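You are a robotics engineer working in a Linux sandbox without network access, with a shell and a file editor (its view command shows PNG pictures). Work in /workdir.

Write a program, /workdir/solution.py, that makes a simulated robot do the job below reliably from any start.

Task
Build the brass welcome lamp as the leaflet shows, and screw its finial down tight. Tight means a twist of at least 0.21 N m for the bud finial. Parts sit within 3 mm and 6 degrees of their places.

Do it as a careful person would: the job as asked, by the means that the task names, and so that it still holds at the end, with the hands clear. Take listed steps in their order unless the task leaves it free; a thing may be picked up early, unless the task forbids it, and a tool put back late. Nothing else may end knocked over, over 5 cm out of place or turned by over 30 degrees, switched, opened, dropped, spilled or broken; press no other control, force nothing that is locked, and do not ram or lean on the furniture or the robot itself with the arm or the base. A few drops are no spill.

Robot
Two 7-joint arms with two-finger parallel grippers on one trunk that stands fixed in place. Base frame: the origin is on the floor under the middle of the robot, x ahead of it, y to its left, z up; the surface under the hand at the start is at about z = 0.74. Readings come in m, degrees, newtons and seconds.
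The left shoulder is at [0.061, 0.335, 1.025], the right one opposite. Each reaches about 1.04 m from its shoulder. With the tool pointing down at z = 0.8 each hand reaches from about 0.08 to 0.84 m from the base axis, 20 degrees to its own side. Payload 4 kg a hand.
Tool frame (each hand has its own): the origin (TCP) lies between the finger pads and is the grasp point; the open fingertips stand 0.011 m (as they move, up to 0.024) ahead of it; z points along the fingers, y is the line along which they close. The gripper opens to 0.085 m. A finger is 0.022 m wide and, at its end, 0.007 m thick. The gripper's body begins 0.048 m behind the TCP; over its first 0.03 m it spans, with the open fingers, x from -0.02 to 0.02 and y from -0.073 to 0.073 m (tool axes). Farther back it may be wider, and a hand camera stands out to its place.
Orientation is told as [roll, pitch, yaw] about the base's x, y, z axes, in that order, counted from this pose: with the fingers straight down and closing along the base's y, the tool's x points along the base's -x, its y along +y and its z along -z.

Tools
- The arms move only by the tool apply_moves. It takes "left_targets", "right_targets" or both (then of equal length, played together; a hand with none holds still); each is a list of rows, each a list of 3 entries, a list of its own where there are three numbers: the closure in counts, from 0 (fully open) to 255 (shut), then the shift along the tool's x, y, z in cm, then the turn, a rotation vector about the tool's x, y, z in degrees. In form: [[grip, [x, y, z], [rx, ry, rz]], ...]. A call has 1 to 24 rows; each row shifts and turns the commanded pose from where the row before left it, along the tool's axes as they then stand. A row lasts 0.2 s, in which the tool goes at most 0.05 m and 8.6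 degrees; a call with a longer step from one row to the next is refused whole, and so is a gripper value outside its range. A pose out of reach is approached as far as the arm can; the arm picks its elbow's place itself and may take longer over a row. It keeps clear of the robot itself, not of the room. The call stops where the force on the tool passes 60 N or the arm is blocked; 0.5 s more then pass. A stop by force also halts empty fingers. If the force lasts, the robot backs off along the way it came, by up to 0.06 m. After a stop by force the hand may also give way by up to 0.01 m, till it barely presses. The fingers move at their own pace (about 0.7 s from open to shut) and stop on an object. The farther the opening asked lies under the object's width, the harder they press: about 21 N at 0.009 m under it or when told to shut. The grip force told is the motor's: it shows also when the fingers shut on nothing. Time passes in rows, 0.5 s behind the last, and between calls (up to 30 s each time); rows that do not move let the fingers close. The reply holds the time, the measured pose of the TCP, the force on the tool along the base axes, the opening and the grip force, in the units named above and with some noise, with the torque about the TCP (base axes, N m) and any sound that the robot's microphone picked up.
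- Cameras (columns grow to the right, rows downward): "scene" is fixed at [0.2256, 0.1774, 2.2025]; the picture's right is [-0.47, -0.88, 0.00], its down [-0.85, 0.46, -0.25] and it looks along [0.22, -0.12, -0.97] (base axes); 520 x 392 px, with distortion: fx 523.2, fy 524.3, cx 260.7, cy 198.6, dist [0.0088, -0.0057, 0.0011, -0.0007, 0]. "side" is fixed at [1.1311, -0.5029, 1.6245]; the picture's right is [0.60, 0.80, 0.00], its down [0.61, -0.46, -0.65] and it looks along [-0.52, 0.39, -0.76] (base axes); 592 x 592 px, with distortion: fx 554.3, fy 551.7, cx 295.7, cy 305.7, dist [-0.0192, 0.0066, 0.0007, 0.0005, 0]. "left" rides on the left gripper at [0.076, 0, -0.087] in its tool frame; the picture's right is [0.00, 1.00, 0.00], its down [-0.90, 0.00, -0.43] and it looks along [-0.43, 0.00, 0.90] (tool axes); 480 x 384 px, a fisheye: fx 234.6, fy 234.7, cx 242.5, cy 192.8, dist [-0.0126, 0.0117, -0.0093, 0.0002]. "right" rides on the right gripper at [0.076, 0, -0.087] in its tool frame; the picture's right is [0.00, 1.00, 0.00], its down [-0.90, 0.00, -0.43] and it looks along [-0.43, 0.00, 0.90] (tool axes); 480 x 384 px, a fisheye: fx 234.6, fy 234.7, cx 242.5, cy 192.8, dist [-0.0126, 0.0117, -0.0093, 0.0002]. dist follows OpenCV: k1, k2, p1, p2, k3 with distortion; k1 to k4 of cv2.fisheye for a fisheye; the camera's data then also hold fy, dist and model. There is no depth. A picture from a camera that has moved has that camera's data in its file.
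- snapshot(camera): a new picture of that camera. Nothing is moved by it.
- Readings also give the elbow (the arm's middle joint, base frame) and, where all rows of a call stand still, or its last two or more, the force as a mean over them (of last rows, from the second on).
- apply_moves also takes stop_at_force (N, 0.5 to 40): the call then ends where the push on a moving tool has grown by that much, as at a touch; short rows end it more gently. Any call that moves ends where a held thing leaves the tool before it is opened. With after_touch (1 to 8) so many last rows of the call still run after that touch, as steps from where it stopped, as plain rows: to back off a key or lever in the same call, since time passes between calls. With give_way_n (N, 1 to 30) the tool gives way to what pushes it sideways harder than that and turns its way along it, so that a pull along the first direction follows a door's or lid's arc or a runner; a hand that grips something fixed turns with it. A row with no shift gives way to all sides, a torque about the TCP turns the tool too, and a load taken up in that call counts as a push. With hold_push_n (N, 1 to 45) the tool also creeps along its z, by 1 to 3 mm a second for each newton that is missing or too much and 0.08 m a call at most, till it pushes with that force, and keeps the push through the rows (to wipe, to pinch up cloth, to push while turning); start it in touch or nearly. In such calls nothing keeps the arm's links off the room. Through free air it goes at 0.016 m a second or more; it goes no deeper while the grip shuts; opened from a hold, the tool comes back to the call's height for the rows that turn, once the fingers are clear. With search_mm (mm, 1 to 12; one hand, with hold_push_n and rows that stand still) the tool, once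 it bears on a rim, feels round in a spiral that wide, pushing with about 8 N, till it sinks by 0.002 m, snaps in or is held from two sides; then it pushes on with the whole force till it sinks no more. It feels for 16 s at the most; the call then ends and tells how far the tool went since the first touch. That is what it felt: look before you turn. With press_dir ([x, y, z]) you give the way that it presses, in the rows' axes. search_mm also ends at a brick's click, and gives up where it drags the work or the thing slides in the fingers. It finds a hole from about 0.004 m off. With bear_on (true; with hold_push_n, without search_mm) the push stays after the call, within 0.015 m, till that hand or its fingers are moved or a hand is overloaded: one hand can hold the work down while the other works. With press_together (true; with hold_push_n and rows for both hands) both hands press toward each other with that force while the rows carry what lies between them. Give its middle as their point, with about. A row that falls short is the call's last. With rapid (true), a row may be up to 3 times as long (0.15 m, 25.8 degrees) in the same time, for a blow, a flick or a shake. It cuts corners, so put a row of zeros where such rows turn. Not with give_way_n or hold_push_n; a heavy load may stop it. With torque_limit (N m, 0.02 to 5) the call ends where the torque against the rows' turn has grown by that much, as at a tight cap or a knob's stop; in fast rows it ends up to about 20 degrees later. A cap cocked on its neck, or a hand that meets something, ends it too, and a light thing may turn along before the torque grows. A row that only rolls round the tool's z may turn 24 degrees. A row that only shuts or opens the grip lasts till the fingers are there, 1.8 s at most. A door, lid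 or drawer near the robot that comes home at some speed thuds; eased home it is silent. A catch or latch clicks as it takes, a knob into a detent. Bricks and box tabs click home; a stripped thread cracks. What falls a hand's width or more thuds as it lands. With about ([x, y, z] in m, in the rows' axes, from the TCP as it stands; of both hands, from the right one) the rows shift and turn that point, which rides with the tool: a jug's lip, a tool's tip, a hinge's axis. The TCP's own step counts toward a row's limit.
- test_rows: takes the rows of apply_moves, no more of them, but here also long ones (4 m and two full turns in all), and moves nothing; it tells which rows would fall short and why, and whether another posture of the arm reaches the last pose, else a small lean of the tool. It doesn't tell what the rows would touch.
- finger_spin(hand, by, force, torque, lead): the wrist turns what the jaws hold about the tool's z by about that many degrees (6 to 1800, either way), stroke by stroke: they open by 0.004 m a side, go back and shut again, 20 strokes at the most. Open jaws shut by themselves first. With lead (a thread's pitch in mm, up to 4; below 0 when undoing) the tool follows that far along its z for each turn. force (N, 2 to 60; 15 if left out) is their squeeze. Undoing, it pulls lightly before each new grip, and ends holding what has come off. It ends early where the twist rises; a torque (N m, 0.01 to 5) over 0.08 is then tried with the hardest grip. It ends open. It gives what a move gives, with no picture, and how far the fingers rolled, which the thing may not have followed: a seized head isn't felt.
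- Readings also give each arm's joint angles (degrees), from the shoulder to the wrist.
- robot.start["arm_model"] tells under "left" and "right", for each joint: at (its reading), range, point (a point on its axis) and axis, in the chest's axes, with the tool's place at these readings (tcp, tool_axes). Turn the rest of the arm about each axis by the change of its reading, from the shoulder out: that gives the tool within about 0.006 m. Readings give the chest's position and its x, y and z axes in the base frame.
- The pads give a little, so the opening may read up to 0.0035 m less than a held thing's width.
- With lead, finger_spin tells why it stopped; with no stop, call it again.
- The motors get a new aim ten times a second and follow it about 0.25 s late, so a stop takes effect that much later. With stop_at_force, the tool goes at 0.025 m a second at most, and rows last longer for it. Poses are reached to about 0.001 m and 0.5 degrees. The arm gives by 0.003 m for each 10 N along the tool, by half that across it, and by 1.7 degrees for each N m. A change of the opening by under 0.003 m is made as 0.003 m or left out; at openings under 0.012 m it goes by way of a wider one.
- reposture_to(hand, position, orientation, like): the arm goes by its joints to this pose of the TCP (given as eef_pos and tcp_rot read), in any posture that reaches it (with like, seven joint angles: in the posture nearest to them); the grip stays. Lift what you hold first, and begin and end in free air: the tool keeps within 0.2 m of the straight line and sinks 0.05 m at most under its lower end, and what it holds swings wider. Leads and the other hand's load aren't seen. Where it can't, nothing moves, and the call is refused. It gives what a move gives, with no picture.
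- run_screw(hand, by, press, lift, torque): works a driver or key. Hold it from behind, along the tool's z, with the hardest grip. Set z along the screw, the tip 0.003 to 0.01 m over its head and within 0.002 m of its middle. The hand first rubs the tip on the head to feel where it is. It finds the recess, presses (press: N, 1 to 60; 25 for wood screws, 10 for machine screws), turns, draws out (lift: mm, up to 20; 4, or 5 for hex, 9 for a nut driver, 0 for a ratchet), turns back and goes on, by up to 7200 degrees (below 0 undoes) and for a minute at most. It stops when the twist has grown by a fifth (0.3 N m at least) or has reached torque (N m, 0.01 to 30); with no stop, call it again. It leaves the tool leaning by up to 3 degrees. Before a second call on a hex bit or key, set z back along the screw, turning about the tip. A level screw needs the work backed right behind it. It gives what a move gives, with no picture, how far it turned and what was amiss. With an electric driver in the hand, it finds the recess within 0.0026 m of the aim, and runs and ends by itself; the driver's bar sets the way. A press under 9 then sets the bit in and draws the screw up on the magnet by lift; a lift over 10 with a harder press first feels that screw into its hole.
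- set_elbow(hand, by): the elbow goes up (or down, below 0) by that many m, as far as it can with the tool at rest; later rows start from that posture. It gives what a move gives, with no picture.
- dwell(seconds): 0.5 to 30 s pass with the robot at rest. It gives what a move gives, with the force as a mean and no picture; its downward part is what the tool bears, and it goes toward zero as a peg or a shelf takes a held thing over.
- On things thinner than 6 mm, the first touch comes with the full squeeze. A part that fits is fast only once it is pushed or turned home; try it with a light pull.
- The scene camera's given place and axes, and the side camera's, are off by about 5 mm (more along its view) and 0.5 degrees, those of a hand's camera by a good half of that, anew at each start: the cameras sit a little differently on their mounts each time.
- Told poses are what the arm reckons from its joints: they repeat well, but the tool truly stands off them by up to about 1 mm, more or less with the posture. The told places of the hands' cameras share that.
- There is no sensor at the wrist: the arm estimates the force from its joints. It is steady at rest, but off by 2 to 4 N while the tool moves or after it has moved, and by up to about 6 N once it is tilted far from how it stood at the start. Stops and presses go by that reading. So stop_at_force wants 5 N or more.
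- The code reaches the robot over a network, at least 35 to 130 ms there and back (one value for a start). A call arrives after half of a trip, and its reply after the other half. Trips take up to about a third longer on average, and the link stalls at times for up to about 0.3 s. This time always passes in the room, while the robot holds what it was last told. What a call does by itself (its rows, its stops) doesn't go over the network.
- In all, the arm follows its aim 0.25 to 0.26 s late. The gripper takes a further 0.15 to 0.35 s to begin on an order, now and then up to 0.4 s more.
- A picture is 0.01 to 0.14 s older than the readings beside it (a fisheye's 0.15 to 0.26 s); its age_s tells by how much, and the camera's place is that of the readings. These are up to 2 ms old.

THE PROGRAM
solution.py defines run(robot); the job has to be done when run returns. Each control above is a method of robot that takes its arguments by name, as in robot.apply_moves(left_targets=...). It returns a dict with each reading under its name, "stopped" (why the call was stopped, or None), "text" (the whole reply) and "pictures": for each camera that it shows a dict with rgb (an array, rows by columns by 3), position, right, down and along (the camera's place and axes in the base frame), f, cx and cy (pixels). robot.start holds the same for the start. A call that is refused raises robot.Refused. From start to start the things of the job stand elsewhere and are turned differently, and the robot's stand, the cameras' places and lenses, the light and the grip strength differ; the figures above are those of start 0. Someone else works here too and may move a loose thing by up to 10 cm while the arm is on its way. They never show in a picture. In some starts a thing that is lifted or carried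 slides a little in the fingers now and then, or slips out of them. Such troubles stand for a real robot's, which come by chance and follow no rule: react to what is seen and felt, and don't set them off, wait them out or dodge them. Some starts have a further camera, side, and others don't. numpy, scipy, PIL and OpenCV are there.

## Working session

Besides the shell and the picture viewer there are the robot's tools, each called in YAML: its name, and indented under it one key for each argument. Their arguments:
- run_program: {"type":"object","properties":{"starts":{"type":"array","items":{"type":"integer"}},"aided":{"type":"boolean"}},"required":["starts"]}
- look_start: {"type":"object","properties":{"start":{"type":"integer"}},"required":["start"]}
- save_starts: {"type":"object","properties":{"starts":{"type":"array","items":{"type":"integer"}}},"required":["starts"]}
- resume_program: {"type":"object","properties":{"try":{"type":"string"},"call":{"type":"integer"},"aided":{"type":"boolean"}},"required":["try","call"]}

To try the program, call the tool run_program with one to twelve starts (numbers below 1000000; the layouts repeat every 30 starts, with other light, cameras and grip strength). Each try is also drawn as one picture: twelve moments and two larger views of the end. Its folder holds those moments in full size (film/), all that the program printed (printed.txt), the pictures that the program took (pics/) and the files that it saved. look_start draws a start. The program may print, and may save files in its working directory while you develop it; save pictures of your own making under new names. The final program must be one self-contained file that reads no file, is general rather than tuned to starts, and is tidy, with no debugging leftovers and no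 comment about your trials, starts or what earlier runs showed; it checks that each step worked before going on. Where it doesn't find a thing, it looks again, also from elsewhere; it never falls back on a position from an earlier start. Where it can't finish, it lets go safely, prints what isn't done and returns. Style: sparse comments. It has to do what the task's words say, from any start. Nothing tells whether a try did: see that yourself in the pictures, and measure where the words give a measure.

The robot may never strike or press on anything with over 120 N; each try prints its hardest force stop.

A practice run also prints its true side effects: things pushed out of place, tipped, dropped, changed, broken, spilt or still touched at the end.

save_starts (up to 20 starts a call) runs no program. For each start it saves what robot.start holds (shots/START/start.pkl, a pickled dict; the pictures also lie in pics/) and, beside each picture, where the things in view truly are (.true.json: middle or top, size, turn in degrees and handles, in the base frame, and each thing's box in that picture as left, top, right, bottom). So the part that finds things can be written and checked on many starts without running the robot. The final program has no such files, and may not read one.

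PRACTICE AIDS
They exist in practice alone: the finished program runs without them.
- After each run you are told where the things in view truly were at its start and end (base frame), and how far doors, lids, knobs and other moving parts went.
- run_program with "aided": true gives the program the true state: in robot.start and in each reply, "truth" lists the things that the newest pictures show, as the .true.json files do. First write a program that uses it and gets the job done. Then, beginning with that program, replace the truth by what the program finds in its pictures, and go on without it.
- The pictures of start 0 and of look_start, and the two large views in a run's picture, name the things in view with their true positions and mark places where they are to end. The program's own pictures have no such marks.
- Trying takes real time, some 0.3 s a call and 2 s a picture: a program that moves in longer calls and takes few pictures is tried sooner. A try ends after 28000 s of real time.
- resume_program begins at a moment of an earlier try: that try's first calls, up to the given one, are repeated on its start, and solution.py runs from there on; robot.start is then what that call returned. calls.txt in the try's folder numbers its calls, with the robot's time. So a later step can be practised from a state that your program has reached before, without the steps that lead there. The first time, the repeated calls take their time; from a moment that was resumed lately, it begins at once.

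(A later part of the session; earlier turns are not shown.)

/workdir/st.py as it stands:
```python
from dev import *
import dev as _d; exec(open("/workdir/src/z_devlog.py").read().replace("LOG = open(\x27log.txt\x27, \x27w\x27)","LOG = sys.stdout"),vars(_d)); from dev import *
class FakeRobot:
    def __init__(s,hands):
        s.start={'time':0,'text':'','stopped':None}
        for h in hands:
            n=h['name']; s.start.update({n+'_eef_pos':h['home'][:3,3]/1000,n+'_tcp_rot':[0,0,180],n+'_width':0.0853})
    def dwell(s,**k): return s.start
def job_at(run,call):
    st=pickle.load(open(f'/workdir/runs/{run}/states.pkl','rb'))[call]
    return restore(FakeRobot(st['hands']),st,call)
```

```bash
cd /workdir && ls runs | tail -20 && grep -v '^ \.' runs/047_start90/log.txt | cut -c1-220 | tail -120
```

```text
042_start83
042_start84
042_start85
042_start86
042_start87
044_start83
045_start83
046_start83
047_start88
047_start89
047_start90
047_start91
047_start92
047_start93
047_start94
047_start95
047_start96
047_start97
047_start98
047_start99
fit 200 check_hold finial score 0.66 at [-0.2  0.1 34.3] moved [ 0.1  0.   0.   0.5  0.2 -0. ] doubt [0.19, 0.16, 0.23]
peck -0.2 0 off line [ 0.2 -0.2 -5.3]
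fit 201 add finial score 0.55 at [583.1 -14.7 963.6] moved [-0.1 -0.2 -0.3  0.5  0.1  0. ] doubt [0.43, 0.43, 0.86]
PLACED finial [-0.1 -0.4 -0.3  0.5  0.1  0. ]
STEP oil cup call 1020 cpu 184 clock 1690 MB 307
fit 202 grasp finial score 0.64 at [582.8 -15.  963.6] moved [-0.3 -0.2 -0.  -0.3 -0.   0. ] doubt [0.4, 0.41, 0.79]
fit 203 confirm finial score 0.64 at [582.8 -15.  963.6] moved [-0.  -0.1 -0.  -0.3 -0.   0. ] doubt [0.4, 0.4, 0.79]
fit 204 confirm finial score 0.63 at [582.9 -15.1 963.3] moved [ 0.1 -0.1 -0.3 -0.3 -0.1  0. ] doubt [0.34, 0.35, 0.66]
fit 205 tighten finial score 0.68 at [582.8 -15.1 963.3] moved [-0.  -0.  -0.   0.2 -0.   0. ] doubt [0.52, 0.27, 0.83]
TIGHT True -0.722830261720901
STEP oil cup call 1048 cpu 184 clock 1729 MB 307
ADD oil cup [ 636.5 -234.   752.9] right [38. 52.  0.] cost 0.14 way [0. 0. 1.]
fit 206 grasp oil cup score 0.71 at [ 637.  -233.7  740. ] moved [ 0.5  0.3  0.1 -0.   0.  -0. ] doubt [0.32, 0.25, 0.38]
fit 207 confirm oil cup score 0.71 at [ 637.  -233.7  740.1] moved [ 0.   0.   0.1 -0.   0.  -0. ] doubt [0.32, 0.24, 0.38]
fit 208 confirm oil cup score 0.76 at [ 637.1 -233.8  740.2] moved [ 0.1 -0.1  0.1 -0.   0.   0. ] doubt [0.27, 0.18, 0.35]
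fit 209 check_hold oil cup score 0.81 at [-0.  -0.  38.1] moved [ 0.1  0.1  0.1 -0.1 -0.6 -0. ] doubt [0.23, 0.29, 0.24]
fit 210 check_hold oil cup score 0.82 at [-0.1  0.1 38.2] moved [-0.   0.2  0.2 -0.2 -0.8 -0. ] doubt [0.8, 0.37, 1.05]
fit 211 check_hold oil cup score 0.82 at [-0.   0.  38.1] moved [-0.   0.   0.  -0.1 -0.1 -0. ] doubt [0.23, 0.28, 0.24]
fit 212 aim large dish score 0.86 at [582.5 -15.5 803. ] moved [ 0.3  0.2  0.   0.  -0.   0. ] doubt [0.42, 0.62, 0.29]
fit 213 aim arm score 0.71 at [595.1 -37.7 865.4] moved [ 0.1  0.7  0.  -0.4 -0.2 -0.5] doubt [0.52, 0.46, 0.71]
fit 214 check_hold oil cup score 0.69 at [ 0.  -0.1 38.2] moved [ 0.1 -0.1  0.   0.1  0.1  0. ] doubt [0.19, 0.22, 0.22]
fit 215 check_hold oil cup score 0.69 at [ 0.2 -0.3 38. ] moved [ 0.3 -0.3 -0.2  0.6  0.3  0. ] doubt [0.6, 0.26, 0.78]
fit 216 check_hold oil cup score 0.70 at [ 0.  -0.1 38.2] moved [ 0.  -0.   0.   0.1  0.   0. ] doubt [0.19, 0.22, 0.22]
peck -0.2 0 off line [ 0.  -0.3 -8.3]
seated -0.7508411343577563
fit 217 add oil cup score 0.79 at [626.4 -92.2 893.7] moved [ 0.7 -0.4  0.1  0.3  0.1 -0. ] doubt [0.48, 0.35, 0.78]
PLACED oil cup [ 0.7 -0.5  0.1  0.3  0.1 -0. ]
STEP oil cup call 1089 cpu 185 clock 1756 MB 307
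ADD oil cup [796.7  47.9 752.9] left [38.  52.   0.1] cost 0.45 way [0. 0. 1.]
fit 218 grasp oil cup score 0.72 at [798.5  48.1 739.9] moved [ 1.8  0.2  0.  -0.   0.  -0. ] doubt [0.25, 0.25, 0.39]
fit 219 confirm oil cup score 0.72 at [798.5  48.1 739.9] moved [ 0. -0.  0. -0.  0. -0.] doubt [0.25, 0.25, 0.39]
fit 220 confirm oil cup score 0.69 at [798.4  48.2 740. ] moved [-0.1  0.1  0.1 -0.   0.  -0. ] doubt [0.19, 0.18, 0.37]
fit 221 check_hold oil cup score 0.56 at [-8.   0.1 36.8] moved [-0.2 -0.1 -0.2 -0.   0.1 -0. ] doubt [0.27, 0.36, 0.26]
fit 222 check_hold oil cup score 0.56 at [-7.8  0.2 36.5] moved [ 0.1 -0.1 -0.5 -0.2  0.4 -0.1] doubt [1.15, 0.54, 1.2]
fit 223 check_hold oil cup score 0.55 at [-8.1  0.1 36.7] moved [-0.1  0.  -0.  -0.  -0.  -0. ] doubt [0.28, 0.36, 0.26]
fit 224 aim large dish score 0.81 at [582.5 -15.5 803.1] moved [ 0.2  0.2  0.1 -0.   0.  -0.2] doubt [0.24, 0.22, 0.28]
fit 225 aim arm score 0.72 at [594.9   8.  865.6] moved [0.3 1.4 0.1 0.6 0.  0.4] doubt [0.24, 0.31, 0.65]
fit 226 check_hold oil cup score 0.60 at [-8.  -0.  36.8] moved [ 0.1 -0.2  0.1  0.1  0.1  0. ] doubt [0.23, 0.25, 0.23]
fit 227 check_hold oil cup score 0.62 at [-7.4 -0.5 36.8] moved [ 0.7 -0.6  0.1  1.   1.2  0.3] doubt [0.72, 0.35, 0.78]
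fit 228 check_hold oil cup score 0.60 at [-8.  -0.  36.8] moved [-0.  -0.   0.   0.1 -0.   0. ] doubt [0.23, 0.25, 0.23]
peck -0.2 0 off line [-0.3  0.2 -8.3]
seated -0.20095967211227617
fit 229 add oil cup score 0.67 at [627.   61.9 892.8] moved [-0.3  0.2  0.1  0.2 -0.  -0. ] doubt [0.34, 0.38, 0.83]
PLACED oil cup [-0.3  0.1  0.1  0.2 -0.  -0. ]
STEP oil cup call 1133 cpu 192 clock 1797 MB 307
ADD oil cup [ 644.9 -311.6  752.9] right [38. 52.  0.] cost 0.20 way [0. 0. 1.]
fit 230 grasp oil cup score 0.74 at [ 645.5 -311.3  739.9] moved [ 0.6  0.3  0.1 -0.   0.   0. ] doubt [0.32, 0.24, 0.38]
fit 231 confirm oil cup score 0.74 at [ 645.5 -311.3  740. ] moved [ 0.   0.   0.1 -0.   0.   0. ] doubt [0.32, 0.24, 0.38]
fit 232 confirm oil cup score 0.77 at [ 645.6 -311.3  740.1] moved [ 0.1 -0.   0.1 -0.   0.   0. ] doubt [0.27, 0.17, 0.35]
fit 233 check_hold oil cup score 0.82 at [ 0.4 -0.  38.1] moved [-0.2  0.  -0.1  0.  -0.5 -0. ] doubt [0.23, 0.28, 0.24]
fit 234 check_hold oil cup score 0.82 at [ 0.3 -0.  37.9] moved [-0.3  0.  -0.3  0.  -0.9 -0. ] doubt [0.79, 0.37, 1.03]
fit 235 check_hold oil cup score 0.82 at [ 0.3 -0.  38.1] moved [-0.1  0.  -0.  -0.  -0.2 -0. ] doubt [0.23, 0.28, 0.24]
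fit 236 aim large dish score 0.85 at [582.8 -15.8 803.1] moved [ 0.5 -0.2  0.2 -0.   0.  -0.2] doubt [0.25, 0.23, 0.28]
fit 237 aim arm score 0.84 at [569.1   7.6 865.8] moved [ 0.   0.7  0.3 -0.1  0.2 -0.4] doubt [0.44, 0.25, 0.65]
fit 238 check_hold oil cup score 0.69 at [ 0.3 -0.  38.1] moved [ 0.  -0.   0.   0.1  0.1  0. ] doubt [0.19, 0.21, 0.21]
fit 239 check_hold oil cup score 0.70 at [ 0.2 -0.2 38.2] moved [-0.1 -0.1  0.1  0.4  0.   0. ] doubt [0.58, 0.25, 0.73]
fit 240 check_hold oil cup score 0.69 at [ 0.3 -0.1 38.1] moved [-0.  -0.   0.   0.1  0.   0. ] doubt [0.19, 0.21, 0.21]
peck -0.2 0 off line [ 0.  -0.  -8.6]
seated -0.6635669298121911
fit 241 add oil cup score 0.84 at [538.9  62.  893.6] moved [-0.  -0.2  0.3  0.2  0.1 -0. ] doubt [0.47, 0.34, 0.77]
PLACED oil cup [ 0.  -0.3  0.3  0.2  0.1 -0. ]
STEP oil cup call 1180 cpu 196 clock 1832 MB 307
ADD oil cup [ 794.1 -256.8  753. ] right [38.  52.   0.1] cost 0.31 way [0. 0. 1.]
fit 242 grasp oil cup score 0.78 at [ 794.6 -256.6  740. ] moved [ 0.5  0.2  0.1 -0.   0.  -0. ] doubt [0.25, 0.25, 0.39]
fit 243 confirm oil cup score 0.78 at [ 794.6 -256.6  740.1] moved [ 0.  -0.   0.1 -0.   0.  -0. ] doubt [0.25, 0.24, 0.39]
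fit 244 confirm oil cup score 0.75 at [ 794.6 -256.6  740.2] moved [-0.  -0.   0.1 -0.   0.  -0. ] doubt [0.19, 0.18, 0.37]
fit 245 check_hold oil cup score 0.60 at [-6.6 -0.1 37.1] moved [-0.  -0.3 -0.  -0.  -0.1 -0. ] doubt [0.28, 0.32, 0.27]
fit 246 check_hold oil cup score 0.59 at [-7.3 -0.  37.4] moved [-0.7 -0.1  0.3 -0.1 -1.2 -0. ] doubt [1.2, 0.47, 1.22]
fit 247 check_hold oil cup score 0.62 at [-6.7 -0.1 37.1] moved [-0.  -0.  -0.   0.  -0.1  0. ] doubt [0.28, 0.32, 0.27]
fit 248 aim large dish score 0.85 at [582.3 -15.7 803.2] moved [ 0.   0.   0.2 -0.   0.  -0.1] doubt [0.21, 0.21, 0.28]
fit 249 aim arm score 0.79 at [555.5 -14.8 865.4] moved [ 1.1  0.4 -0.2  0.2  0.2  0.7] doubt [0.29, 0.21, 0.53]
fit 250 check_hold oil cup score 0.67 at [-6.7 -0.1 37.1] moved [-0.1  0.  -0.   0.  -0.1  0. ] doubt [0.23, 0.23, 0.22]
fit 251 check_hold oil cup score 0.67 at [-6.  -0.1 36.8] moved [ 0.6  0.  -0.3  0.   0.9  0. ] doubt [0.76, 0.33, 0.72]
fit 252 check_hold oil cup score 0.67 at [-6.8 -0.1 37.1] moved [-0.  -0.  -0.   0.  -0.1  0. ] doubt [0.23, 0.23, 0.22]
peck -0.2 0 off line [ 0.1  0.1 -7.7]
seated -0.49162418950845677
fit 253 add oil cup score 0.81 at [493.5 -13.6 894. ] moved [-0.   0.4  0.2 -0.2  0.2  0. ] doubt [0.39, 0.31, 0.81]
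PLACED oil cup [ 0.   0.4  0.2 -0.2  0.2  0. ]
STEP oil cup call 1224 cpu 199 clock 1862 MB 307
ADD oil cup [ 515.4 -145.7  752.8] right [38.  52.   0.1] cost 0.25 way [0. 0. 1.]
fit 254 grasp oil cup score 0.79 at [ 515.5 -146.1  739.9] moved [ 0.1 -0.4  0.   0.   0.   0. ] doubt [0.28, 0.35, 0.37]
fit 255 confirm oil cup score 0.79 at [ 515.5 -146.1  739.9] moved [ 0. -0.  0.  0.  0.  0.] doubt [0.28, 0.35, 0.37]
fit 256 confirm oil cup score 0.77 at [ 515.5 -146.2  740. ] moved [ 0.  -0.   0.1  0.   0.   0. ] doubt [0.24, 0.33, 0.31]
fit 257 check_hold oil cup score 0.75 at [ 6.8  0.1 36.7] moved [-0.2  0.  -0.  -0.1 -0.4  0.1] doubt [0.23, 0.31, 0.24]
fit 258 check_hold oil cup score 0.77 at [ 6.5  0.2 37. ] moved [-0.6  0.2  0.3 -0.4 -0.7  0.2] doubt [0.82, 0.33, 1.09]
fit 259 check_hold oil cup score 0.76 at [ 6.7  0.2 36.7] moved [-0.1  0.1 -0.  -0.1 -0.1  0. ] doubt [0.23, 0.31, 0.24]
fit 260 aim large dish score 0.84 at [582.4 -15.3 803.1] moved [ 0.2  0.4  0.1 -0.  -0.  -0. ] doubt [0.3, 0.43, 0.28]
fit 261 aim arm score 0.74 at [568.8 -37.5 866. ] moved [-1.2 -1.1  0.2 -0.2  0.2 -0. ] doubt [0.36, 0.51, 0.5]
fit 262 check_hold oil cup score 0.58 at [ 6.7  0.2 36.6] moved [-0.1  0.1 -0.  -0.2 -0.2  0.1] doubt [0.19, 0.21, 0.22]
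fit 263 check_hold oil cup score 0.58 at [ 6.4  0.3 36.9] moved [-0.3  0.1  0.2 -0.3 -0.3  0.1] doubt [0.62, 0.21, 0.84]
fit 264 check_hold oil cup score 0.59 at [ 6.6  0.3 36.7] moved [-0.   0.   0.  -0.1 -0.1  0. ] doubt [0.19, 0.21, 0.22]
peck -0.2 0 off line [-0.2  0.6 -7.6]
seated 0.6703091171423239
fit 265 add oil cup score 0.75 at [537.7 -92.1 893.3] moved [ 0.5 -0.7 -0.3 -0.1  0.   0. ] doubt [0.32, 0.72, 0.71]
PLACED oil cup [ 0.5 -0.7 -0.3 -0.1  0.   0. ]
STEP oil cup call 1268 cpu 202 clock 1895 MB 307
ADD oil cup [ 718.9 -307.8  752.9] right [38.  52.   0.7] cost 2.05 way [0. 0. 1.]
fit 266 grasp oil cup score 0.75 at [ 719.1 -308.9  739.8] moved [ 0.3 -1.2 -0.1  0.  -0.   0. ] doubt [0.27, 0.58, 0.33]
fit 267 confirm oil cup score 0.75 at [ 719.2 -308.8  739.8] moved [ 0.   0.1 -0.1  0.  -0.   0. ] doubt [0.27, 0.58, 0.33]
fit 268 confirm oil cup score 0.72 at [ 719.3 -308.5  739.5] moved [ 0.1  0.4 -0.3 -0.  -0.   0. ] doubt [0.23, 0.47, 0.22]
fit 269 check_hold oil cup score 0.64 at [14.9  0.3 32.5] moved [ 0.  -0.4  0.1 -0.1 -0.1  0.1] doubt [0.23, 0.39, 0.23]
fit 270 check_hold oil cup score 0.64 at [15.   0.3 30.6] moved [ 0.1 -0.3 -1.9  0.2  5.1 -0.2] doubt [0.87, 0.5, 1.08]
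fit 271 check_hold oil cup score 0.64 at [14.9  0.2 32.5] moved [-0.  -0.   0.   0.  -0.1 -0. ] doubt [0.23, 0.39, 0.23]
fit 272 aim large dish score 0.88 at [582.  -15.7 803.2] moved [-0.2 -0.   0.2 -0.   0.  -0.4] doubt [0.32, 0.32, 0.26]
fit 273 aim arm score 0.73 at [608.2 -15.2 865.1] moved [-0.3  0.9 -0.1  0.2 -0.4  0.2] doubt [0.5, 0.92, 0.47]
fit 274 check_hold oil cup score 0.68 at [14.9 -0.  32.5] moved [ 0.  -0.2 -0.1  0.2  0.2 -0.2] doubt [0.18, 0.25, 0.21]
fit 275 check_hold oil cup score 0.72 at [15.9  0.1 29.3] moved [ 1.  -0.1 -3.2  0.6  5.2 -0.6] doubt [0.6, 0.28, 0.76]
fit 276 check_hold oil cup score 0.69 at [14.9 -0.  32.4] moved [-0.  -0.  -0.1  0.2  0.1 -0.2] doubt [0.18, 0.25, 0.21]
peck -0.2 0 off line [ 0.1 -0.7 -8.6]
seated -1.017003272190891
fit 277 add oil cup score 0.72 at [670.9 -15.5 892.6] moved [ 0.4 -0.5 -0.3  0.5  0.3 -0. ] doubt [0.33, 0.88, 0.47]
PLACED oil cup [ 0.5 -0.6 -0.3  0.5  0.3 -0. ]
STEP survey call 1313 cpu 204 clock 1922 MB 307
SHOWS oil cup 0.75 [-0.5  0.9 -1.8  0.8 -0.6 -0. ]
SHOWS oil cup 0.69 [ 0.1  0.7 -1.1  0.3 -0.9 -0. ]
SHOWS oil cup 0.70 [-0.8  0.2 -0.9 -0.1 -0.3  0. ]
SHOWS oil cup 0.76 [-0.5  0.1 -0.3  0.1 -0.2  0. ]
SHOWS oil cup 0.74 [-0.5  1.  -0.5  0.1 -0.2 -0. ]
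SHOWS oil cup 0.66 [-0.7  1.4 -0.7  0.1  0.  -0. ]
survey [] [array([-1.2, -3.1,  0.6, -0.1, -0.6,  0.1]), array([ 4.1, -0.5, -0.1, -0.1, -0.2, -0.1])] [array([ 382., -618.]), array([1054.,  579.])] [('leaflet', array([853., -69.]), -2), ('rack', array([ 539.7, -310.6]),
```

```bash
cd /workdir && python3 fin.py 047 2>&1 | tail -40; wc -l src/*
```

```text
RESUMED 
047_start88 21 hub cap 0.62 dz 1.0; small dish 0.77 dz 0.3; angle -0.6; finial 0.63 dz 0.3
RESUMED 
047_start89 21 hub cap 0.68 dz -0.5; small dish 0.73 dz 0.1; angle 0.9; finial 0.60 dz -0.7
RESUMED 
047_start90 21 hub cap 0.64 dz 0.5; small dish 0.76 dz -0.8; angle 5.8; finial 0.59 dz -0.7
RESUMED 
047_start91 21 hub cap 0.68 dz -1.2; small dish 0.58 dz -0.9; angle -1.8; finial 0.64 dz -0.6
RESUMED 
047_start92 21 hub cap 0.70 dz -1.0; small dish 0.75 dz -0.4; angle 0.1; finial 0.61 dz -0.3
RESUMED 
047_start93 21 hub cap 0.55 dz 0.9; small dish 0.69 dz -1.5; angle -0.3; finial 0.58 dz -0.9
RESUMED 
047_start94 21 hub cap 0.62 dz -0.1; small dish 0.75 dz -0.3; angle 0.0; finial 0.63 dz -0.7
RESUMED 
047_start95 21 hub cap 0.69 dz -0.9; small dish 0.69 dz -0.5; angle -0.7; finial 0.64 dz 0.6
RESUMED 
047_start96 21 hub cap 0.65 dz -0.6; small dish 0.71 dz -0.4; angle -0.3; finial 0.62 dz -0.7
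RESUMED 
047_start97 21 hub cap 0.72 dz -0.7; small dish 0.77 dz -0.1; angle -0.2; finial 0.67 dz -0.5
RESUMED 
047_start98 21 hub cap 0.71 dz -0.3; small dish 0.79 dz -0.6; angle -0.2; finial 0.66 dz -0.9
RESUMED 
047_start99 21 hub cap 0.63 dz -1.0; small dish 0.73 dz -0.1; angle -0.0; finial 0.58 dz -0.3
   102 src/a_geometry.py
   179 src/b_shapes.py
   301 src/c_vision.py
   315 src/d_survey.py
   300 src/e_hand.py
   209 src/f_plan.py
   780 src/g_job.py
    52 src/z_devlog.py
  2238 total
```

```bash
cd /workdir && grep -v '^ \.' runs/047_start90/log.txt | cut -c1-200 | grep -n -E 'STEP|SETBACK|small dish|PLACED|RESEAT|ADD' | grep -v 'oil cup' | sed -n 1,200p | awk '/STEP spool/{f=1} f' | head -70; tail -5 runs/047_start90/log.txt | cut -c1-400; cat runs/047_start90/printed.txt | tail
```

```text
273:STEP spool sleeve call 788 cpu 181 clock 1312 MB 307
274:ADD spool sleeve [783.5 362.7 762.8] left [28.  42.   0.1] cost 0.20 way [0. 0. 1.]
289:PLACED spool sleeve [ 0.   0.7 -0.   0.1  0.1  0. ]
290:STEP small dish call 832 cpu 181 clock 1347 MB 307
291:ADD small dish [679.2 340.4 749.6] left [26.  36.   0.1] cost 0.31 way [0. 0. 1.]
292:fit 164 grasp small dish score 0.77 at [680.  340.1 739.6] moved [ 0.8 -0.3 -0.2  0.  -0.  -0. ] doubt [0.24, 0.24, 0.37]
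293:fit 165 confirm small dish score 0.77 at [680.  340.1 739.5] moved [ 0.  -0.  -0.2  0.  -0.  -0. ] doubt [0.24, 0.24, 0.37]
294:fit 166 confirm small dish score 0.75 at [680.  340.  739.2] moved [-0.1 -0.2 -0.3 -0.   0.  -0. ] doubt [0.17, 0.17, 0.34]
295:fit 167 check_hold small dish score 0.65 at [-10.6   0.1  31.6] moved [-0.1  0.6 -0.   0.  -0.3 -0. ] doubt [0.2, 0.28, 0.28]
296:fit 168 check_hold small dish score 0.71 at [-11.1   0.1  32.3] moved [-0.7  0.6  0.6  0.  -1.8  0. ] doubt [0.38, 0.27, 1.03]
297:fit 169 check_hold small dish score 0.66 at [-10.7   0.1  31.6] moved [-0.1  0.1  0.  -0.  -0.4 -0. ] doubt [0.2, 0.28, 0.28]
300:fit 172 check_hold small dish score 0.59 at [-10.9   0.1  31.6] moved [-0.2 -0.   0.   0.  -1.  -0.2] doubt [0.15, 0.18, 0.25]
301:fit 173 check_hold small dish score 0.62 at [-10.9   0.2  33. ] moved [-0.2  0.   1.4 -0.2  0.9 -0.2] doubt [0.23, 0.17, 0.65]
302:fit 174 check_hold small dish score 0.60 at [-11.1   0.1  31.7] moved [-0.2  0.   0.  -0.  -0.7  0. ] doubt [0.15, 0.17, 0.25]
305:fit 175 add small dish score 0.69 at [582.4 -14.7 943.6] moved [ 0.5 -0.2 -0.3 -0.1 -0.2  5.3] doubt [0.22, 0.25, 0.69]
306:PLACED small dish [ 0.5 -0.1 -0.3 -0.1 -0.2  5.3]
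307:fit 176 add small dish score 0.69 at [582.3 -15.1 943.4] moved [-0.1 -0.4 -0.2  0.  -0.1 -0.8] doubt [0.22, 0.25, 0.68]
308:RESEATED small dish [ 0.4 -0.5 -0.5 -0.1 -0.3  4.6]
309:fit 177 add small dish score 0.71 at [583.1 -14.9 943.3] moved [ 0.8  0.1 -0.1 -0.  -0.   1.5] doubt [0.22, 0.25, 0.69]
310:RESEATED small dish [ 1.2 -0.4 -0.6 -0.1 -0.3  6. ]
311:fit 178 add small dish score 0.67 at [583.2 -14.5 943.2] moved [ 0.1  0.4 -0.   0.1  0.1  0.3] doubt [0.23, 0.27, 0.7]
312:RESEATED small dish [ 1.4 -0.  -0.7 -0.1 -0.2  6.3]
313:fit 179 add small dish score 0.71 at [582.9 -14.3 943.2] moved [-0.3  0.2 -0.  -0.1 -0.  -0.3] doubt [0.23, 0.25, 0.69]
314:RESEATED small dish [ 1.1  0.2 -0.7 -0.1 -0.2  6. ]
315:STEP finial call 934 cpu 182 clock 1428 MB 307
327:STEP finial call 966 cpu 183 clock 1451 MB 307
328:ADD finial [570.4 189.4 764. ] left [32. 46.  0.] cost 0.74 way [0. 0. 1.]
342:PLACED finial [-0.1 -0.4 -0.3  0.5  0.1  0. ]
451:STEP survey call 1313 cpu 204 clock 1922 MB 307
SHOWS oil cup 0.74 [-0.5  1.  -0.5  0.1 -0.2 -0. ]
SHOWS oil cup 0.66 [-0.7  1.4 -0.7  0.1  0.  -0. ]
survey [] [array([-1.2, -3.1,  0.6, -0.1, -0.6,  0.1]), array([ 4.1, -0.5, -0.1, -0.1, -0.2, -0.1])] [array([ 382., -618.]), array([1054.,  579.])] [('leaflet', array([853., -69.]), -2), ('rack', array([ 539.7, -310.6]), 0)]
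 .1370 r appl 14  t1998 [ 380.3 -479.4 1110.5] F [ 1.  -1.3  0.7] w85.3 M [0.21, 0.09, -0.06]   
 .1371 r repo 0  t1999 [ 380.5 -479.6 1110.5] F [ 0.8 -1.1  0.3] w85.3 M [0.18, 0.05, -0.1]   
Looking again: the large dish is not where it was expected
Looking again: the left hand lost what it held
Not done: small dish: sits askew
```

```bash
cd /workdir && sed -n 1,420p src/g_job.py
```

```text
# ---------------------------------------------------------------- the lamp

Seat = collections.namedtuple('Seat', 'base poses entry keep')
STEPS = [BELL, LARGE_DISH, BALL, HUB, *[ARM] * 6, CAP, SPOOL, SMALL_DISH, FINIAL, *[CUP] * 6]
LEVEL = {BELL: FOOT_DECK, LARGE_DISH: 63, BALL: 81, HUB: 121, CAP: 147, SPOOL: 160, SMALL_DISH: 204, FINIAL: 224}
IN_SLOT = shift(SLOT_AT, 0, HUB_DECK - TENON_DEPTH)
ON_PAD = shift(PEG_AT, 0, PAD_TOP)
PECKS = [(-0.2, 0), (-1.1, 0), (0.8, 0), (0, 1), (0, -1), (-2, 0), (1.8, 0), (-1.2, 1), (-1.2, -1), (1, 1), (1, -1)]
REACH = 625.0
SURVEY_LEVEL = 1045.0
TRIES = 30
TIGHT = 0.21

UPRIGHT = np.array([20, 20, 0.3, 0.01, 0.01, 30])
SEATED = np.array([2, 2, 1, 1.5, 1.5, 5])
GRIPPED = np.array([0.6, 1.2, 0.6, 1.0, 1.5, 1.5])
SLIPPED = np.array([6, 1.5, 6, 3, 15, 3])
IN_AIR = np.array([3, 3, 3, 2, 2, 2])


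def lamp_before(foot, shape):
    """The lamp that stands in the way when that shape's turn comes, with arms wherever they might be."""
    steps = STEPS[:len(STEPS) - STEPS[::-1].index(shape) - 1]
    things = [foot] + [Thing(step, above(foot.pose, LEVEL[step])) for step in LEVEL if step in steps]
    for spin in SPINS[::2]:
        arm = above(foot.pose, LEVEL[HUB]) @ spin @ IN_SLOT
        things += [Thing(step, pose) for step, pose in ((ARM, arm), (CUP, arm @ ON_PAD)) if step in steps]
    return things


def on_table(shape, poses):
    return Seat(None, [alike for pose in poses for alike in rolled(shape, pose)], 0, None)


def gap_to_lane(points, start, end):
    way = end - start
    share = np.clip((points - start) @ way / (way @ way + 1e-9), 0, 1)
    return length(points - start - share[..., None] * way)


def outline_of(thing):
    return carry(thing.pose, thing.shape.skin)[:, :2]


def has_moved(thing, pose, distance, angle):
    step = step_between(pose, thing.pose, thing.shape.centre)
    return length(step[:3]) > distance or length(step[3:]) > angle


def lies_flat(part, goal):
    error = step_between(goal, part.pose, part.shape.centre)
    return error[2] < 2.2 and length(error[3:5]) < 4


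def sits_well(part, goal):
    return lies_flat(part, goal) and (part.shape is not SMALL_DISH or not has_moved(part, goal, math.inf, 2.5))


class Job:
    def __init__(self, robot):
        self.robot = robot
        self.hands = [Hand(robot, 'left'), Hand(robot, 'right')]
        self.furniture, self.loose, self.lamp = [], [], []
        self.doubtful, self.askew, self.tried, self.missed = [], [], [], []
        self.table = self.site = None
        self.surveys, self.boldness = 0, 0.0
        self.unsure, self.prepared, self.tight = True, False, False

    def things(self, *but):
        return [thing for thing in self.furniture + self.loose + self.lamp if thing not in but]

    def on_lamp(self, shape):
        return [thing for thing in self.lamp if thing.shape is shape]

    def other(self, hand):
        return self.hands[hand is self.hands[0]]

    # ------------------------------------------------------------ getting about

    def surroundings(self, hand):
        return Obstacles(self.things() + [self.other(hand).as_thing()])

    def travel(self, hand, goal):
        poses = route(hand, goal, self.surroundings(hand))
        if poses is None:
            raise Setback(f'no free way for the {hand.name} hand')
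        hand.follow(poses)

    def park(self, hand):
        if length(hand.pose[:3, 3] - hand.home[:3, 3]) > 15:
            self.travel(hand, hand.home)
            hand.straighten()

    def wake(self):
        for hand in self.hands:
            hand.send(between(hand.pose, above(hand.pose, max(1090 - hand.pose[2, 3], 0))))
        for hand in sorted(self.hands, key=lambda hand: -hand.pose[1, 3] * hand.side):
            hand.send(between(hand.pose, shift(hand.home[:3, 3] - hand.pose[:3, 3]) @ hand.pose))
            hand.straighten()

    def look_around(self, hand, offsets, targets=None):
        """Pictures from places beside the hand's own, as far as they are free, drawn back till the targets show."""
        start, obstacles, views = hand.pose, self.surroundings(hand), []
        margin = min(obstacles.clearance(hand, start, hand.opening, hand.held) - 1, 6)
        aside = unit(start[:3, 1] * [1, 1, 0])
        for offset in offsets:
            places = [shift(aside * offset * share + np.cross(aside, Z) * back) @ start
                      for share in (1.0, 0.5, 0.0) for back in range(0, 80, 12)]
            if targets is not None:
                places.sort(key=lambda place: -hand.view(None, place).sees(targets, 4.0).sum())
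            ways = (between(hand.pose, place, 12.0) for place in places)
            hand.follow(next((poses for poses in ways if obstacles.allow(hand, poses, margin)), [hand.pose]))
            views.append(hand.look())
        return views

    # ------------------------------------------------------------ knowing where things are

    def sweep(self):
        """Pictures of the whole table, from other places each time."""
        views, self.surveys = [], self.surveys + 1
        lanes = np.array([530, 380, 230, 80]) + (-35, 0, 35)[self.surveys % 3]
        for hand in self.hands:
            self.park(self.other(hand))
            hand.set_opening(FULL_OPENING)
            for x, yaw, ys in ((480, 90, lanes), (600, 270, lanes[::-1])):
                for y in ys:
                    self.travel(hand, shift(x, y * hand.side, SURVEY_LEVEL) @ turn(Z, yaw * hand.side) @ DOWN)
                    views.append(hand.look())
        return views

    def survey(self):
        """Finds the furniture, the lamp and the loose parts afresh."""
        views = self.sweep()
        if self.table is None:
            for hand in self.hands:
                hand.camera.balance([view.rgb for view in views if view.camera is hand.camera])
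            calibrate(views, [], (14, 10, 6, 3, 2, 1.5))
            parts = find_parts(views, *find_furniture(views), KIT)
            calibrate(views, [part for part in parts if part.score > 0.6], (2.5, 1.5, 1.5))
        *self.table, self.furniture = find_furniture(views)
        if len(self.lamp) == 1 and not self.doubtful:
            self.lamp = []
        if self.lamp:
            self.find_lamp(views)
        parts = find_parts(views, *self.table, self.furniture, self.missing(), self.lamp, self.missed)
        self.lamp += [Thing(FOOT, shift(*part.pose[:2, 3], TABLE), UPRIGHT) for part in parts if part.shape is FOOT]
        self.loose = [part for part in parts if part.shape is not FOOT]
        self.check_seats(views)
        note('survey', [(p.shape.name, *p.centre.round().astype(int).tolist(), round(p.score, 2).item(), round(tilt_of(p.pose @ DOWN))) for p in parts], [step_between(h.camera.told, h.camera.pose, np.zeros(3)) for h in self.hands], self.table, [(f.shape.name, f.pose[:2, 3], round(heading(f.pose[:3, 0]))) for f in self.furniture])  #DEV
        if self.unseen() and (self.surveys % 3 or not self.lamp):
            raise Setback('not all parts were seen')

    def missing(self):
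        return collections.Counter(KIT) - collections.Counter(part.shape for part in self.lamp)

    def unseen(self):
        return self.missing() - collections.Counter(part.shape for part in self.loose)

    def shows(self, part, views):
        """Whether these views show the part in its place on the lamp; a finial may stand higher on its thread."""
        views, least = best_views(part, views, 6), 0.48 if part.shape in LEVEL else 0.38
        for lift in (0, 4, 8) if part.shape is FINIAL else (0,):
            trial = Thing(part.shape, above(part.pose, lift), SEATED)
            score = fit(trial, views, self.things(part), fine=(4, 2.5, 1.5, 1.5))  #DEV
            note('SHOWS', part.shape.name, '%.2f' % score, step_between(part.pose, trial.pose, part.shape.centre))  #DEV
            if score > least:  #DEV
            #FINAL if fit(trial, views, self.things(part), fine=(4, 2.5, 1.5, 1.5)) > least:
                part.pose = trial.pose if part.shape is FINIAL else part.pose
                return True
        return False

    def check_seats(self, views):
        """Counts a doubtful part to the lamp if it shows in its seat and not plainly on the table."""
        for part in list(self.doubtful):
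            wanted = self.missing()[part.shape]
            rivals = [other for other in self.loose if other.shape is part.shape][wanted - 1:]
            if wanted and all(rival.score < 0.55 for rival in rivals) and self.shows(part, views):
                self.loose = [other for other in self.loose if other not in rivals]
                self.doubtful.remove(part)
                self.lamp.append(part)
                if part.shape is HUB:
                    self.find_slots(part, best_views(part, views, 4))

    def widest(self):
        return (self.on_lamp(LARGE_DISH) or self.lamp)[0]

    def shift_lamp(self, way):
        for thing in self.lamp + self.doubtful:
            thing.pose = shift(way[0], way[1], 0) @ thing.pose

    def find_lamp(self, views):
        """Looks for the lamp all round the place where it stood, and for the arms or cups last put on it."""
        widest = self.widest()
        near = best_views(widest, views, 5)
        ways = sorted(lattice((-110, -110, 0), (110, 110, 0), 12.0)[::2], key=length)
        trials = []
        for way in [np.zeros(3), *ways]:
            trial = Thing(widest.shape, shift(way) @ widest.pose, UPRIGHT)
            trials.append((fit(trial, near, coarse=(6, 3), fine=()), trial))
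            if trials[-1][0] > 0.5:
                break
        self.shift_lamp(max(trials, key=lambda entry: entry[0])[1].centre - widest.centre)
        for part in self.on_lamp(self.lamp[-1].shape):
            if part.shape in (ARM, CUP) and not self.shows(part, views):
                self.lamp.remove(part)
                self.doubtful.append(part)

    def measure(self, thing, views, least, others=None, **options):
        """Fits the thing to the views; where they don't show it, it isn't where it was."""
        before = thing.pose
        others = self.things() if others is None else others
        others = [other for other in others if length(other.centre - thing.centre) < other.shape.radius + 150]
        score = fit(thing, views, others, **options)
        note_fit(sys._getframe(1).f_code.co_name, thing, views, others, score, before)  #DEV
        if score < least:
            thing.pose = before
            self.missed.append(thing)
            raise Setback(f'the {thing.shape.name} is not where it was expected')
        return score

    def confirm(self, part, views, others):
        """Measures a loose part, which the newest picture must still show."""
        self.measure(part, views, 0.3, others)
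        if agreement([Edges(part, views[-1], others)], 0.8) < 0.27:
            raise Setback(f'the {part.shape.name} has moved')

    def check_hold(self, hand, views):
        """Finds how the part sits in the fingers; its distance from the camera is kept unless it has clearly slid."""
        views, held, up = [view.in_tool_frame() for view in views], hand.held, hand.pose[2, :3]
        held.firm = 3.5 * unit(held.centre - hand.camera.pose[:3, 3])
        start, best = held.pose, self.measure(held, views, 0, []) + 0.1
        for drop in (0, 4, 8):
            slid = Thing(held.shape, shift(-drop * up) @ start, SLIPPED, 0.6 * unit(np.cross(Y, up)))
            score = self.measure(slid, views, 0, [], coarse=(9, 6, 4, 3))
            if score > best:
                note('SLID', held.shape.name, '%.2f %.2f' % (best - 0.1, score), step_between(held.pose, slid.pose, held.shape.centre))  #DEV
                held.pose, best = slid.pose, score
            if best > 0.55:
                break
        self.measure(held, views, 0.3, [])

    # ------------------------------------------------------------ taking and leaving

    def taking(self, part, slack=0.0):
        return Passage(self.things(part), [part], HOVER, 3.0 - self.boldness, slack, self.tried)

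    def leaving(self, seat, *but, slack=0.0):
        if seat.base is None:
            return Passage(self.things(*but), [], HOVER, 5.0, slack)
        return Passage(self.things(*but, *self.lamp), self.lamp, seat.entry + 14, 5.0, slack)

    def goals(self, seat):
        """The poses that a part may take in the seat, straight under those at which it enters."""
        base = np.eye(4) if seat.base is None else seat.base.pose
        return [above(base @ pose @ shift(seat.entry * Z), -seat.entry) for pose in seat.poses]

    def grasp(self, plan):
        """Shuts the hand on the part; False if the plan turns out not to suit the way the part lies."""
        hand, part, grip, way = plan
        other = self.other(hand)
        others = self.things() + [other.as_thing()] * bool(other.held)
        if not other.held:
            self.park(other)
        self.travel(hand, shift(way * HOVER) @ part.pose @ grip.pose)
        hand.set_opening(grip.opening)
        views = self.look_around(hand, (20, -20))
        score = self.measure(part, views, 0.1, others, coarse=(8, 5, 3, 3))
        if score < 0.55 and part in self.loose and second_look(part, views, others):
            return False
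        self.confirm(part, views, others)
        tool = part.pose @ grip.pose
        if self.taking(part, 0.8).tightness(hand, tool, way, grip.width, grip.opening) == math.inf:
            return False
        hand.settle(shift(way * HOVER) @ tool, 1.0)
        hand.grip, hand.way_out = grip, hand.pose
        self.tried.append(tool)
        if hand.feel(shift(way * 7) @ tool, 8, 5.0) or hand.feel(shift(way * 1.5) @ tool, 6, 1.5):
            raise Setback(f'the fingers met something on the way to the {part.shape.name}')
        self.confirm(part, views + [hand.look()], others)
        hand.settle(part.pose @ grip.pose, 0.7)
        hand.set_opening(grip.width - 12)
        if not -5 < hand.opening - grip.width < 2.5:
            raise Setback(f'the fingers did not shut on the {part.shape.name}')
        return True

    def pick(self, plan):
        hand, part, grip, way = plan
        if not self.grasp(plan):
            return False
        self.loose.remove(part)
        hand.held = Thing(part.shape, inverse(hand.pose) @ part.pose, GRIPPED)
        hand.back_out()
        self.check_hold(hand, [hand.look()])
        return True

    def pose_in(self, seat, hand):
        """The number of the seat's pose that suits the way the part is held, or None."""
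        leaving = self.leaving(seat, slack=2.0)
        tools = [goal @ inverse(hand.held.pose) for goal in self.goals(seat)]
        return cheapest((abs(heading(hand.pose[:3, 1] @ tool[:3, 1::-1])) / 400, number,
                         [(leaving, hand, tool, Z, *hand.grip[1:3])]) for number, tool in enumerate(tools))[1]

    def bring(self, hand, seat):
        """Carries the held part over the seat, and tells which of the seat's poses it is to take."""
        number = self.pose_in(seat, hand)
        if number is None:
            raise Setback(f'the {hand.held.shape.name} cannot be set down as it is held')
        self.travel(hand, above(self.goals(seat)[number] @ inverse(hand.held.pose), self.leaving(seat).distance))
        return number

    def put_down(self, hand, seat):
        shape, pose = hand.held.shape, self.goals(seat)[self.bring(hand, seat)]
        part = Thing(shape, pose, RESTING if pose[2, 2] > shape.rests[0][2, 2] - 0.01 else LYING)
        self.check_hold(hand, [hand.look()])
        tool = part.pose @ inverse(hand.held.pose)
        hand.move(above(tool, HOVER))
        hand.way_out = hand.pose
        if hand.feel(above(tool, 5), 8, 5.0):
            raise Setback('the place is not free')
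        hand.feel(above(tool, -1.5), 5, 1.0)
        hand.let_go()
        hand.back_out()
        self.loose.append(part)
        self.measure(part, [hand.look()], 0.3, coarse=(6, 4, 3))

    def get_rid(self, hand):
        """Sets the held part down in a roomy place, as upright as it can be."""
        part = Thing(hand.held.shape, hand.pose @ hand.held.pose)
        for rest, spot in itertools.product(part.shape.rests, self.spots(part)):
            seat = on_table(part.shape, [spot @ spin @ rest for spin in SPINS[::2]])
            if self.pose_in(seat, hand) is not None:
                return self.put_down(hand, seat)
        raise Setback(f'there is no place for the {part.shape.name}')

    def lay_down(self, hand):
        """Lowers whatever the fingers hold till it touches the table, and lets go."""
        part = Thing(hand.held.shape, hand.pose @ hand.held.pose)
        for spot in self.spots(part):
            poses = route(hand, shift(spot[:3, 3] + 110 * Z - part.centre) @ hand.pose, self.surroundings(hand))
            if poses:
                hand.follow(poses)
                hand.way_out = hand.pose
                hand.feel(above(hand.pose, -table_clearance(hand.pose, hand.opening)), 6, 4.0)
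                hand.let_go()
                hand.back_out()
                return
        raise Setback(f'there is no way to set the {part.shape.name} down')

    def rate_places(self, part, places):
        """The room that the part would have at these places, and a cost for crowding, table edges and long reach."""
        low, high = self.table
        others = cKDTree(np.concatenate([outline_of(thing) for thing in self.things(part)]))
        room = others.query(places)[0] - part.shape.radius
        reach = np.min([length(places - hand.shoulder[:2]) for hand in self.hands], 0)
        edge = np.minimum(places - low, high - places).min(1)
        cost = 3 * np.maximum(1 - room / 70, 0) + 6 * np.maximum(1 - edge / 200, 0) ** 2
        return room, cost + ((reach - 480) / 150) ** 4 + length(places - part.centre[:2]) / 500

    def spots(self, part):
        """Good places for the part, clear of the lamp and of the foot's way to its site."""
        size = part.shape.radius
        places = lattice(self.table[0] + size + 25, self.table[1] - size - 25, 20.0)
        room, cost = self.rate_places(part, places)
        free = (room > 12) & (length(places - self.site) > 165 + size)
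        free &= gap_to_lane(places, self.lamp[0].pose[:2, 3], self.site) > 85 + size
        chosen = []
        for place in places[free][np.argsort(cost[free])]:
            if all(length(place - other) > 45 for other in chosen):
                chosen.append(place)
        return [shift(*place, TABLE) for place in chosen[:60]]

    def can_take(self, part):
        """Whether a hand will get at the part, with a grip that can right it, when its turn comes."""
        lamp = lamp_before(Thing(FOOT, shift(*self.site, TABLE)), part.shape)
        gone = [other for other in self.loose if STEPS.index(other.shape) < STEPS.index(part.shape)]
        taking = Passage(self.things(part, *self.lamp, *gone) + lamp, [part], HOVER, 3.5)
        return cheapest(ways_to_take(self.hands, part, righting_grips(part), taking))[0] < 5

    def set_aside(self, part, *tests):
        """Moves the part, as upright as can be, to where it passes the first test possible; False if nowhere."""
        here = part.pose
        if part.shape is ARM and here[2, 2] < 0.7 and self.hand_over(part):
            return True

        def passes(test, pose):
            part.pose = pose
            passed = has_moved(part, here, 40, 360) or abs(pose[2, 2] - here[2, 2]) > 0.3 or test is tests[0]
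            passed = passed and test(part)
            part.pose = here
            return passed

        takes = ways_to_take(self.hands, part, all_grips(part.shape), self.taking(part))
        takes = [take for take in takes if cheapest([take])[1]]
        leaving = self.leaving(on_table(part.shape, []), part)
        for rest, test in itertools.product(part.shape.rests, tests):
            suited = [take for take in takes if can_rest(part.shape, rest, take[1].grip)]
            for spot in self.spots(part)[:30] if suited else []:
                poses = [spot @ spin @ rest for spin in SPINS[::2]]
                if cheapest(ways_to_carry(suited, on_table(part.shape, poses).poses, leaving))[1] is None:
                    continue
                if abs(rest[2, 2]) > 0.99:
                    seat = on_table(part.shape, poses if passes(test, poses[0]) else [])
                else:
                    seat = on_table(part.shape, [pose for pose in poses if passes(test, pose)])
                _, plan = cheapest(ways_to_carry(suited, seat.poses, leaving))
                if plan:
                    note('SET ASIDE', part.shape.name, part.centre, 'to', seat.poses[0][:2, 3], plan.hand.name, plan.grip[1:], test.__name__, 'tilt', round(tilt_of(here @ DOWN)), round(tilt_of(rest @ DOWN)))  #DEV
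                    if self.pick(plan):
                        self.put_down(plan.hand, seat)
                    return True
        return False

    def unblock(self, parts):
        """Moves one of these parts to a better place, or else a neighbour that hems it in."""
        for tests in ((self.can_add, self.can_take), (self.can_add, bool)):
            if any(self.set_aside(part, *tests) for part in parts):
                return

        def gap(other):
```

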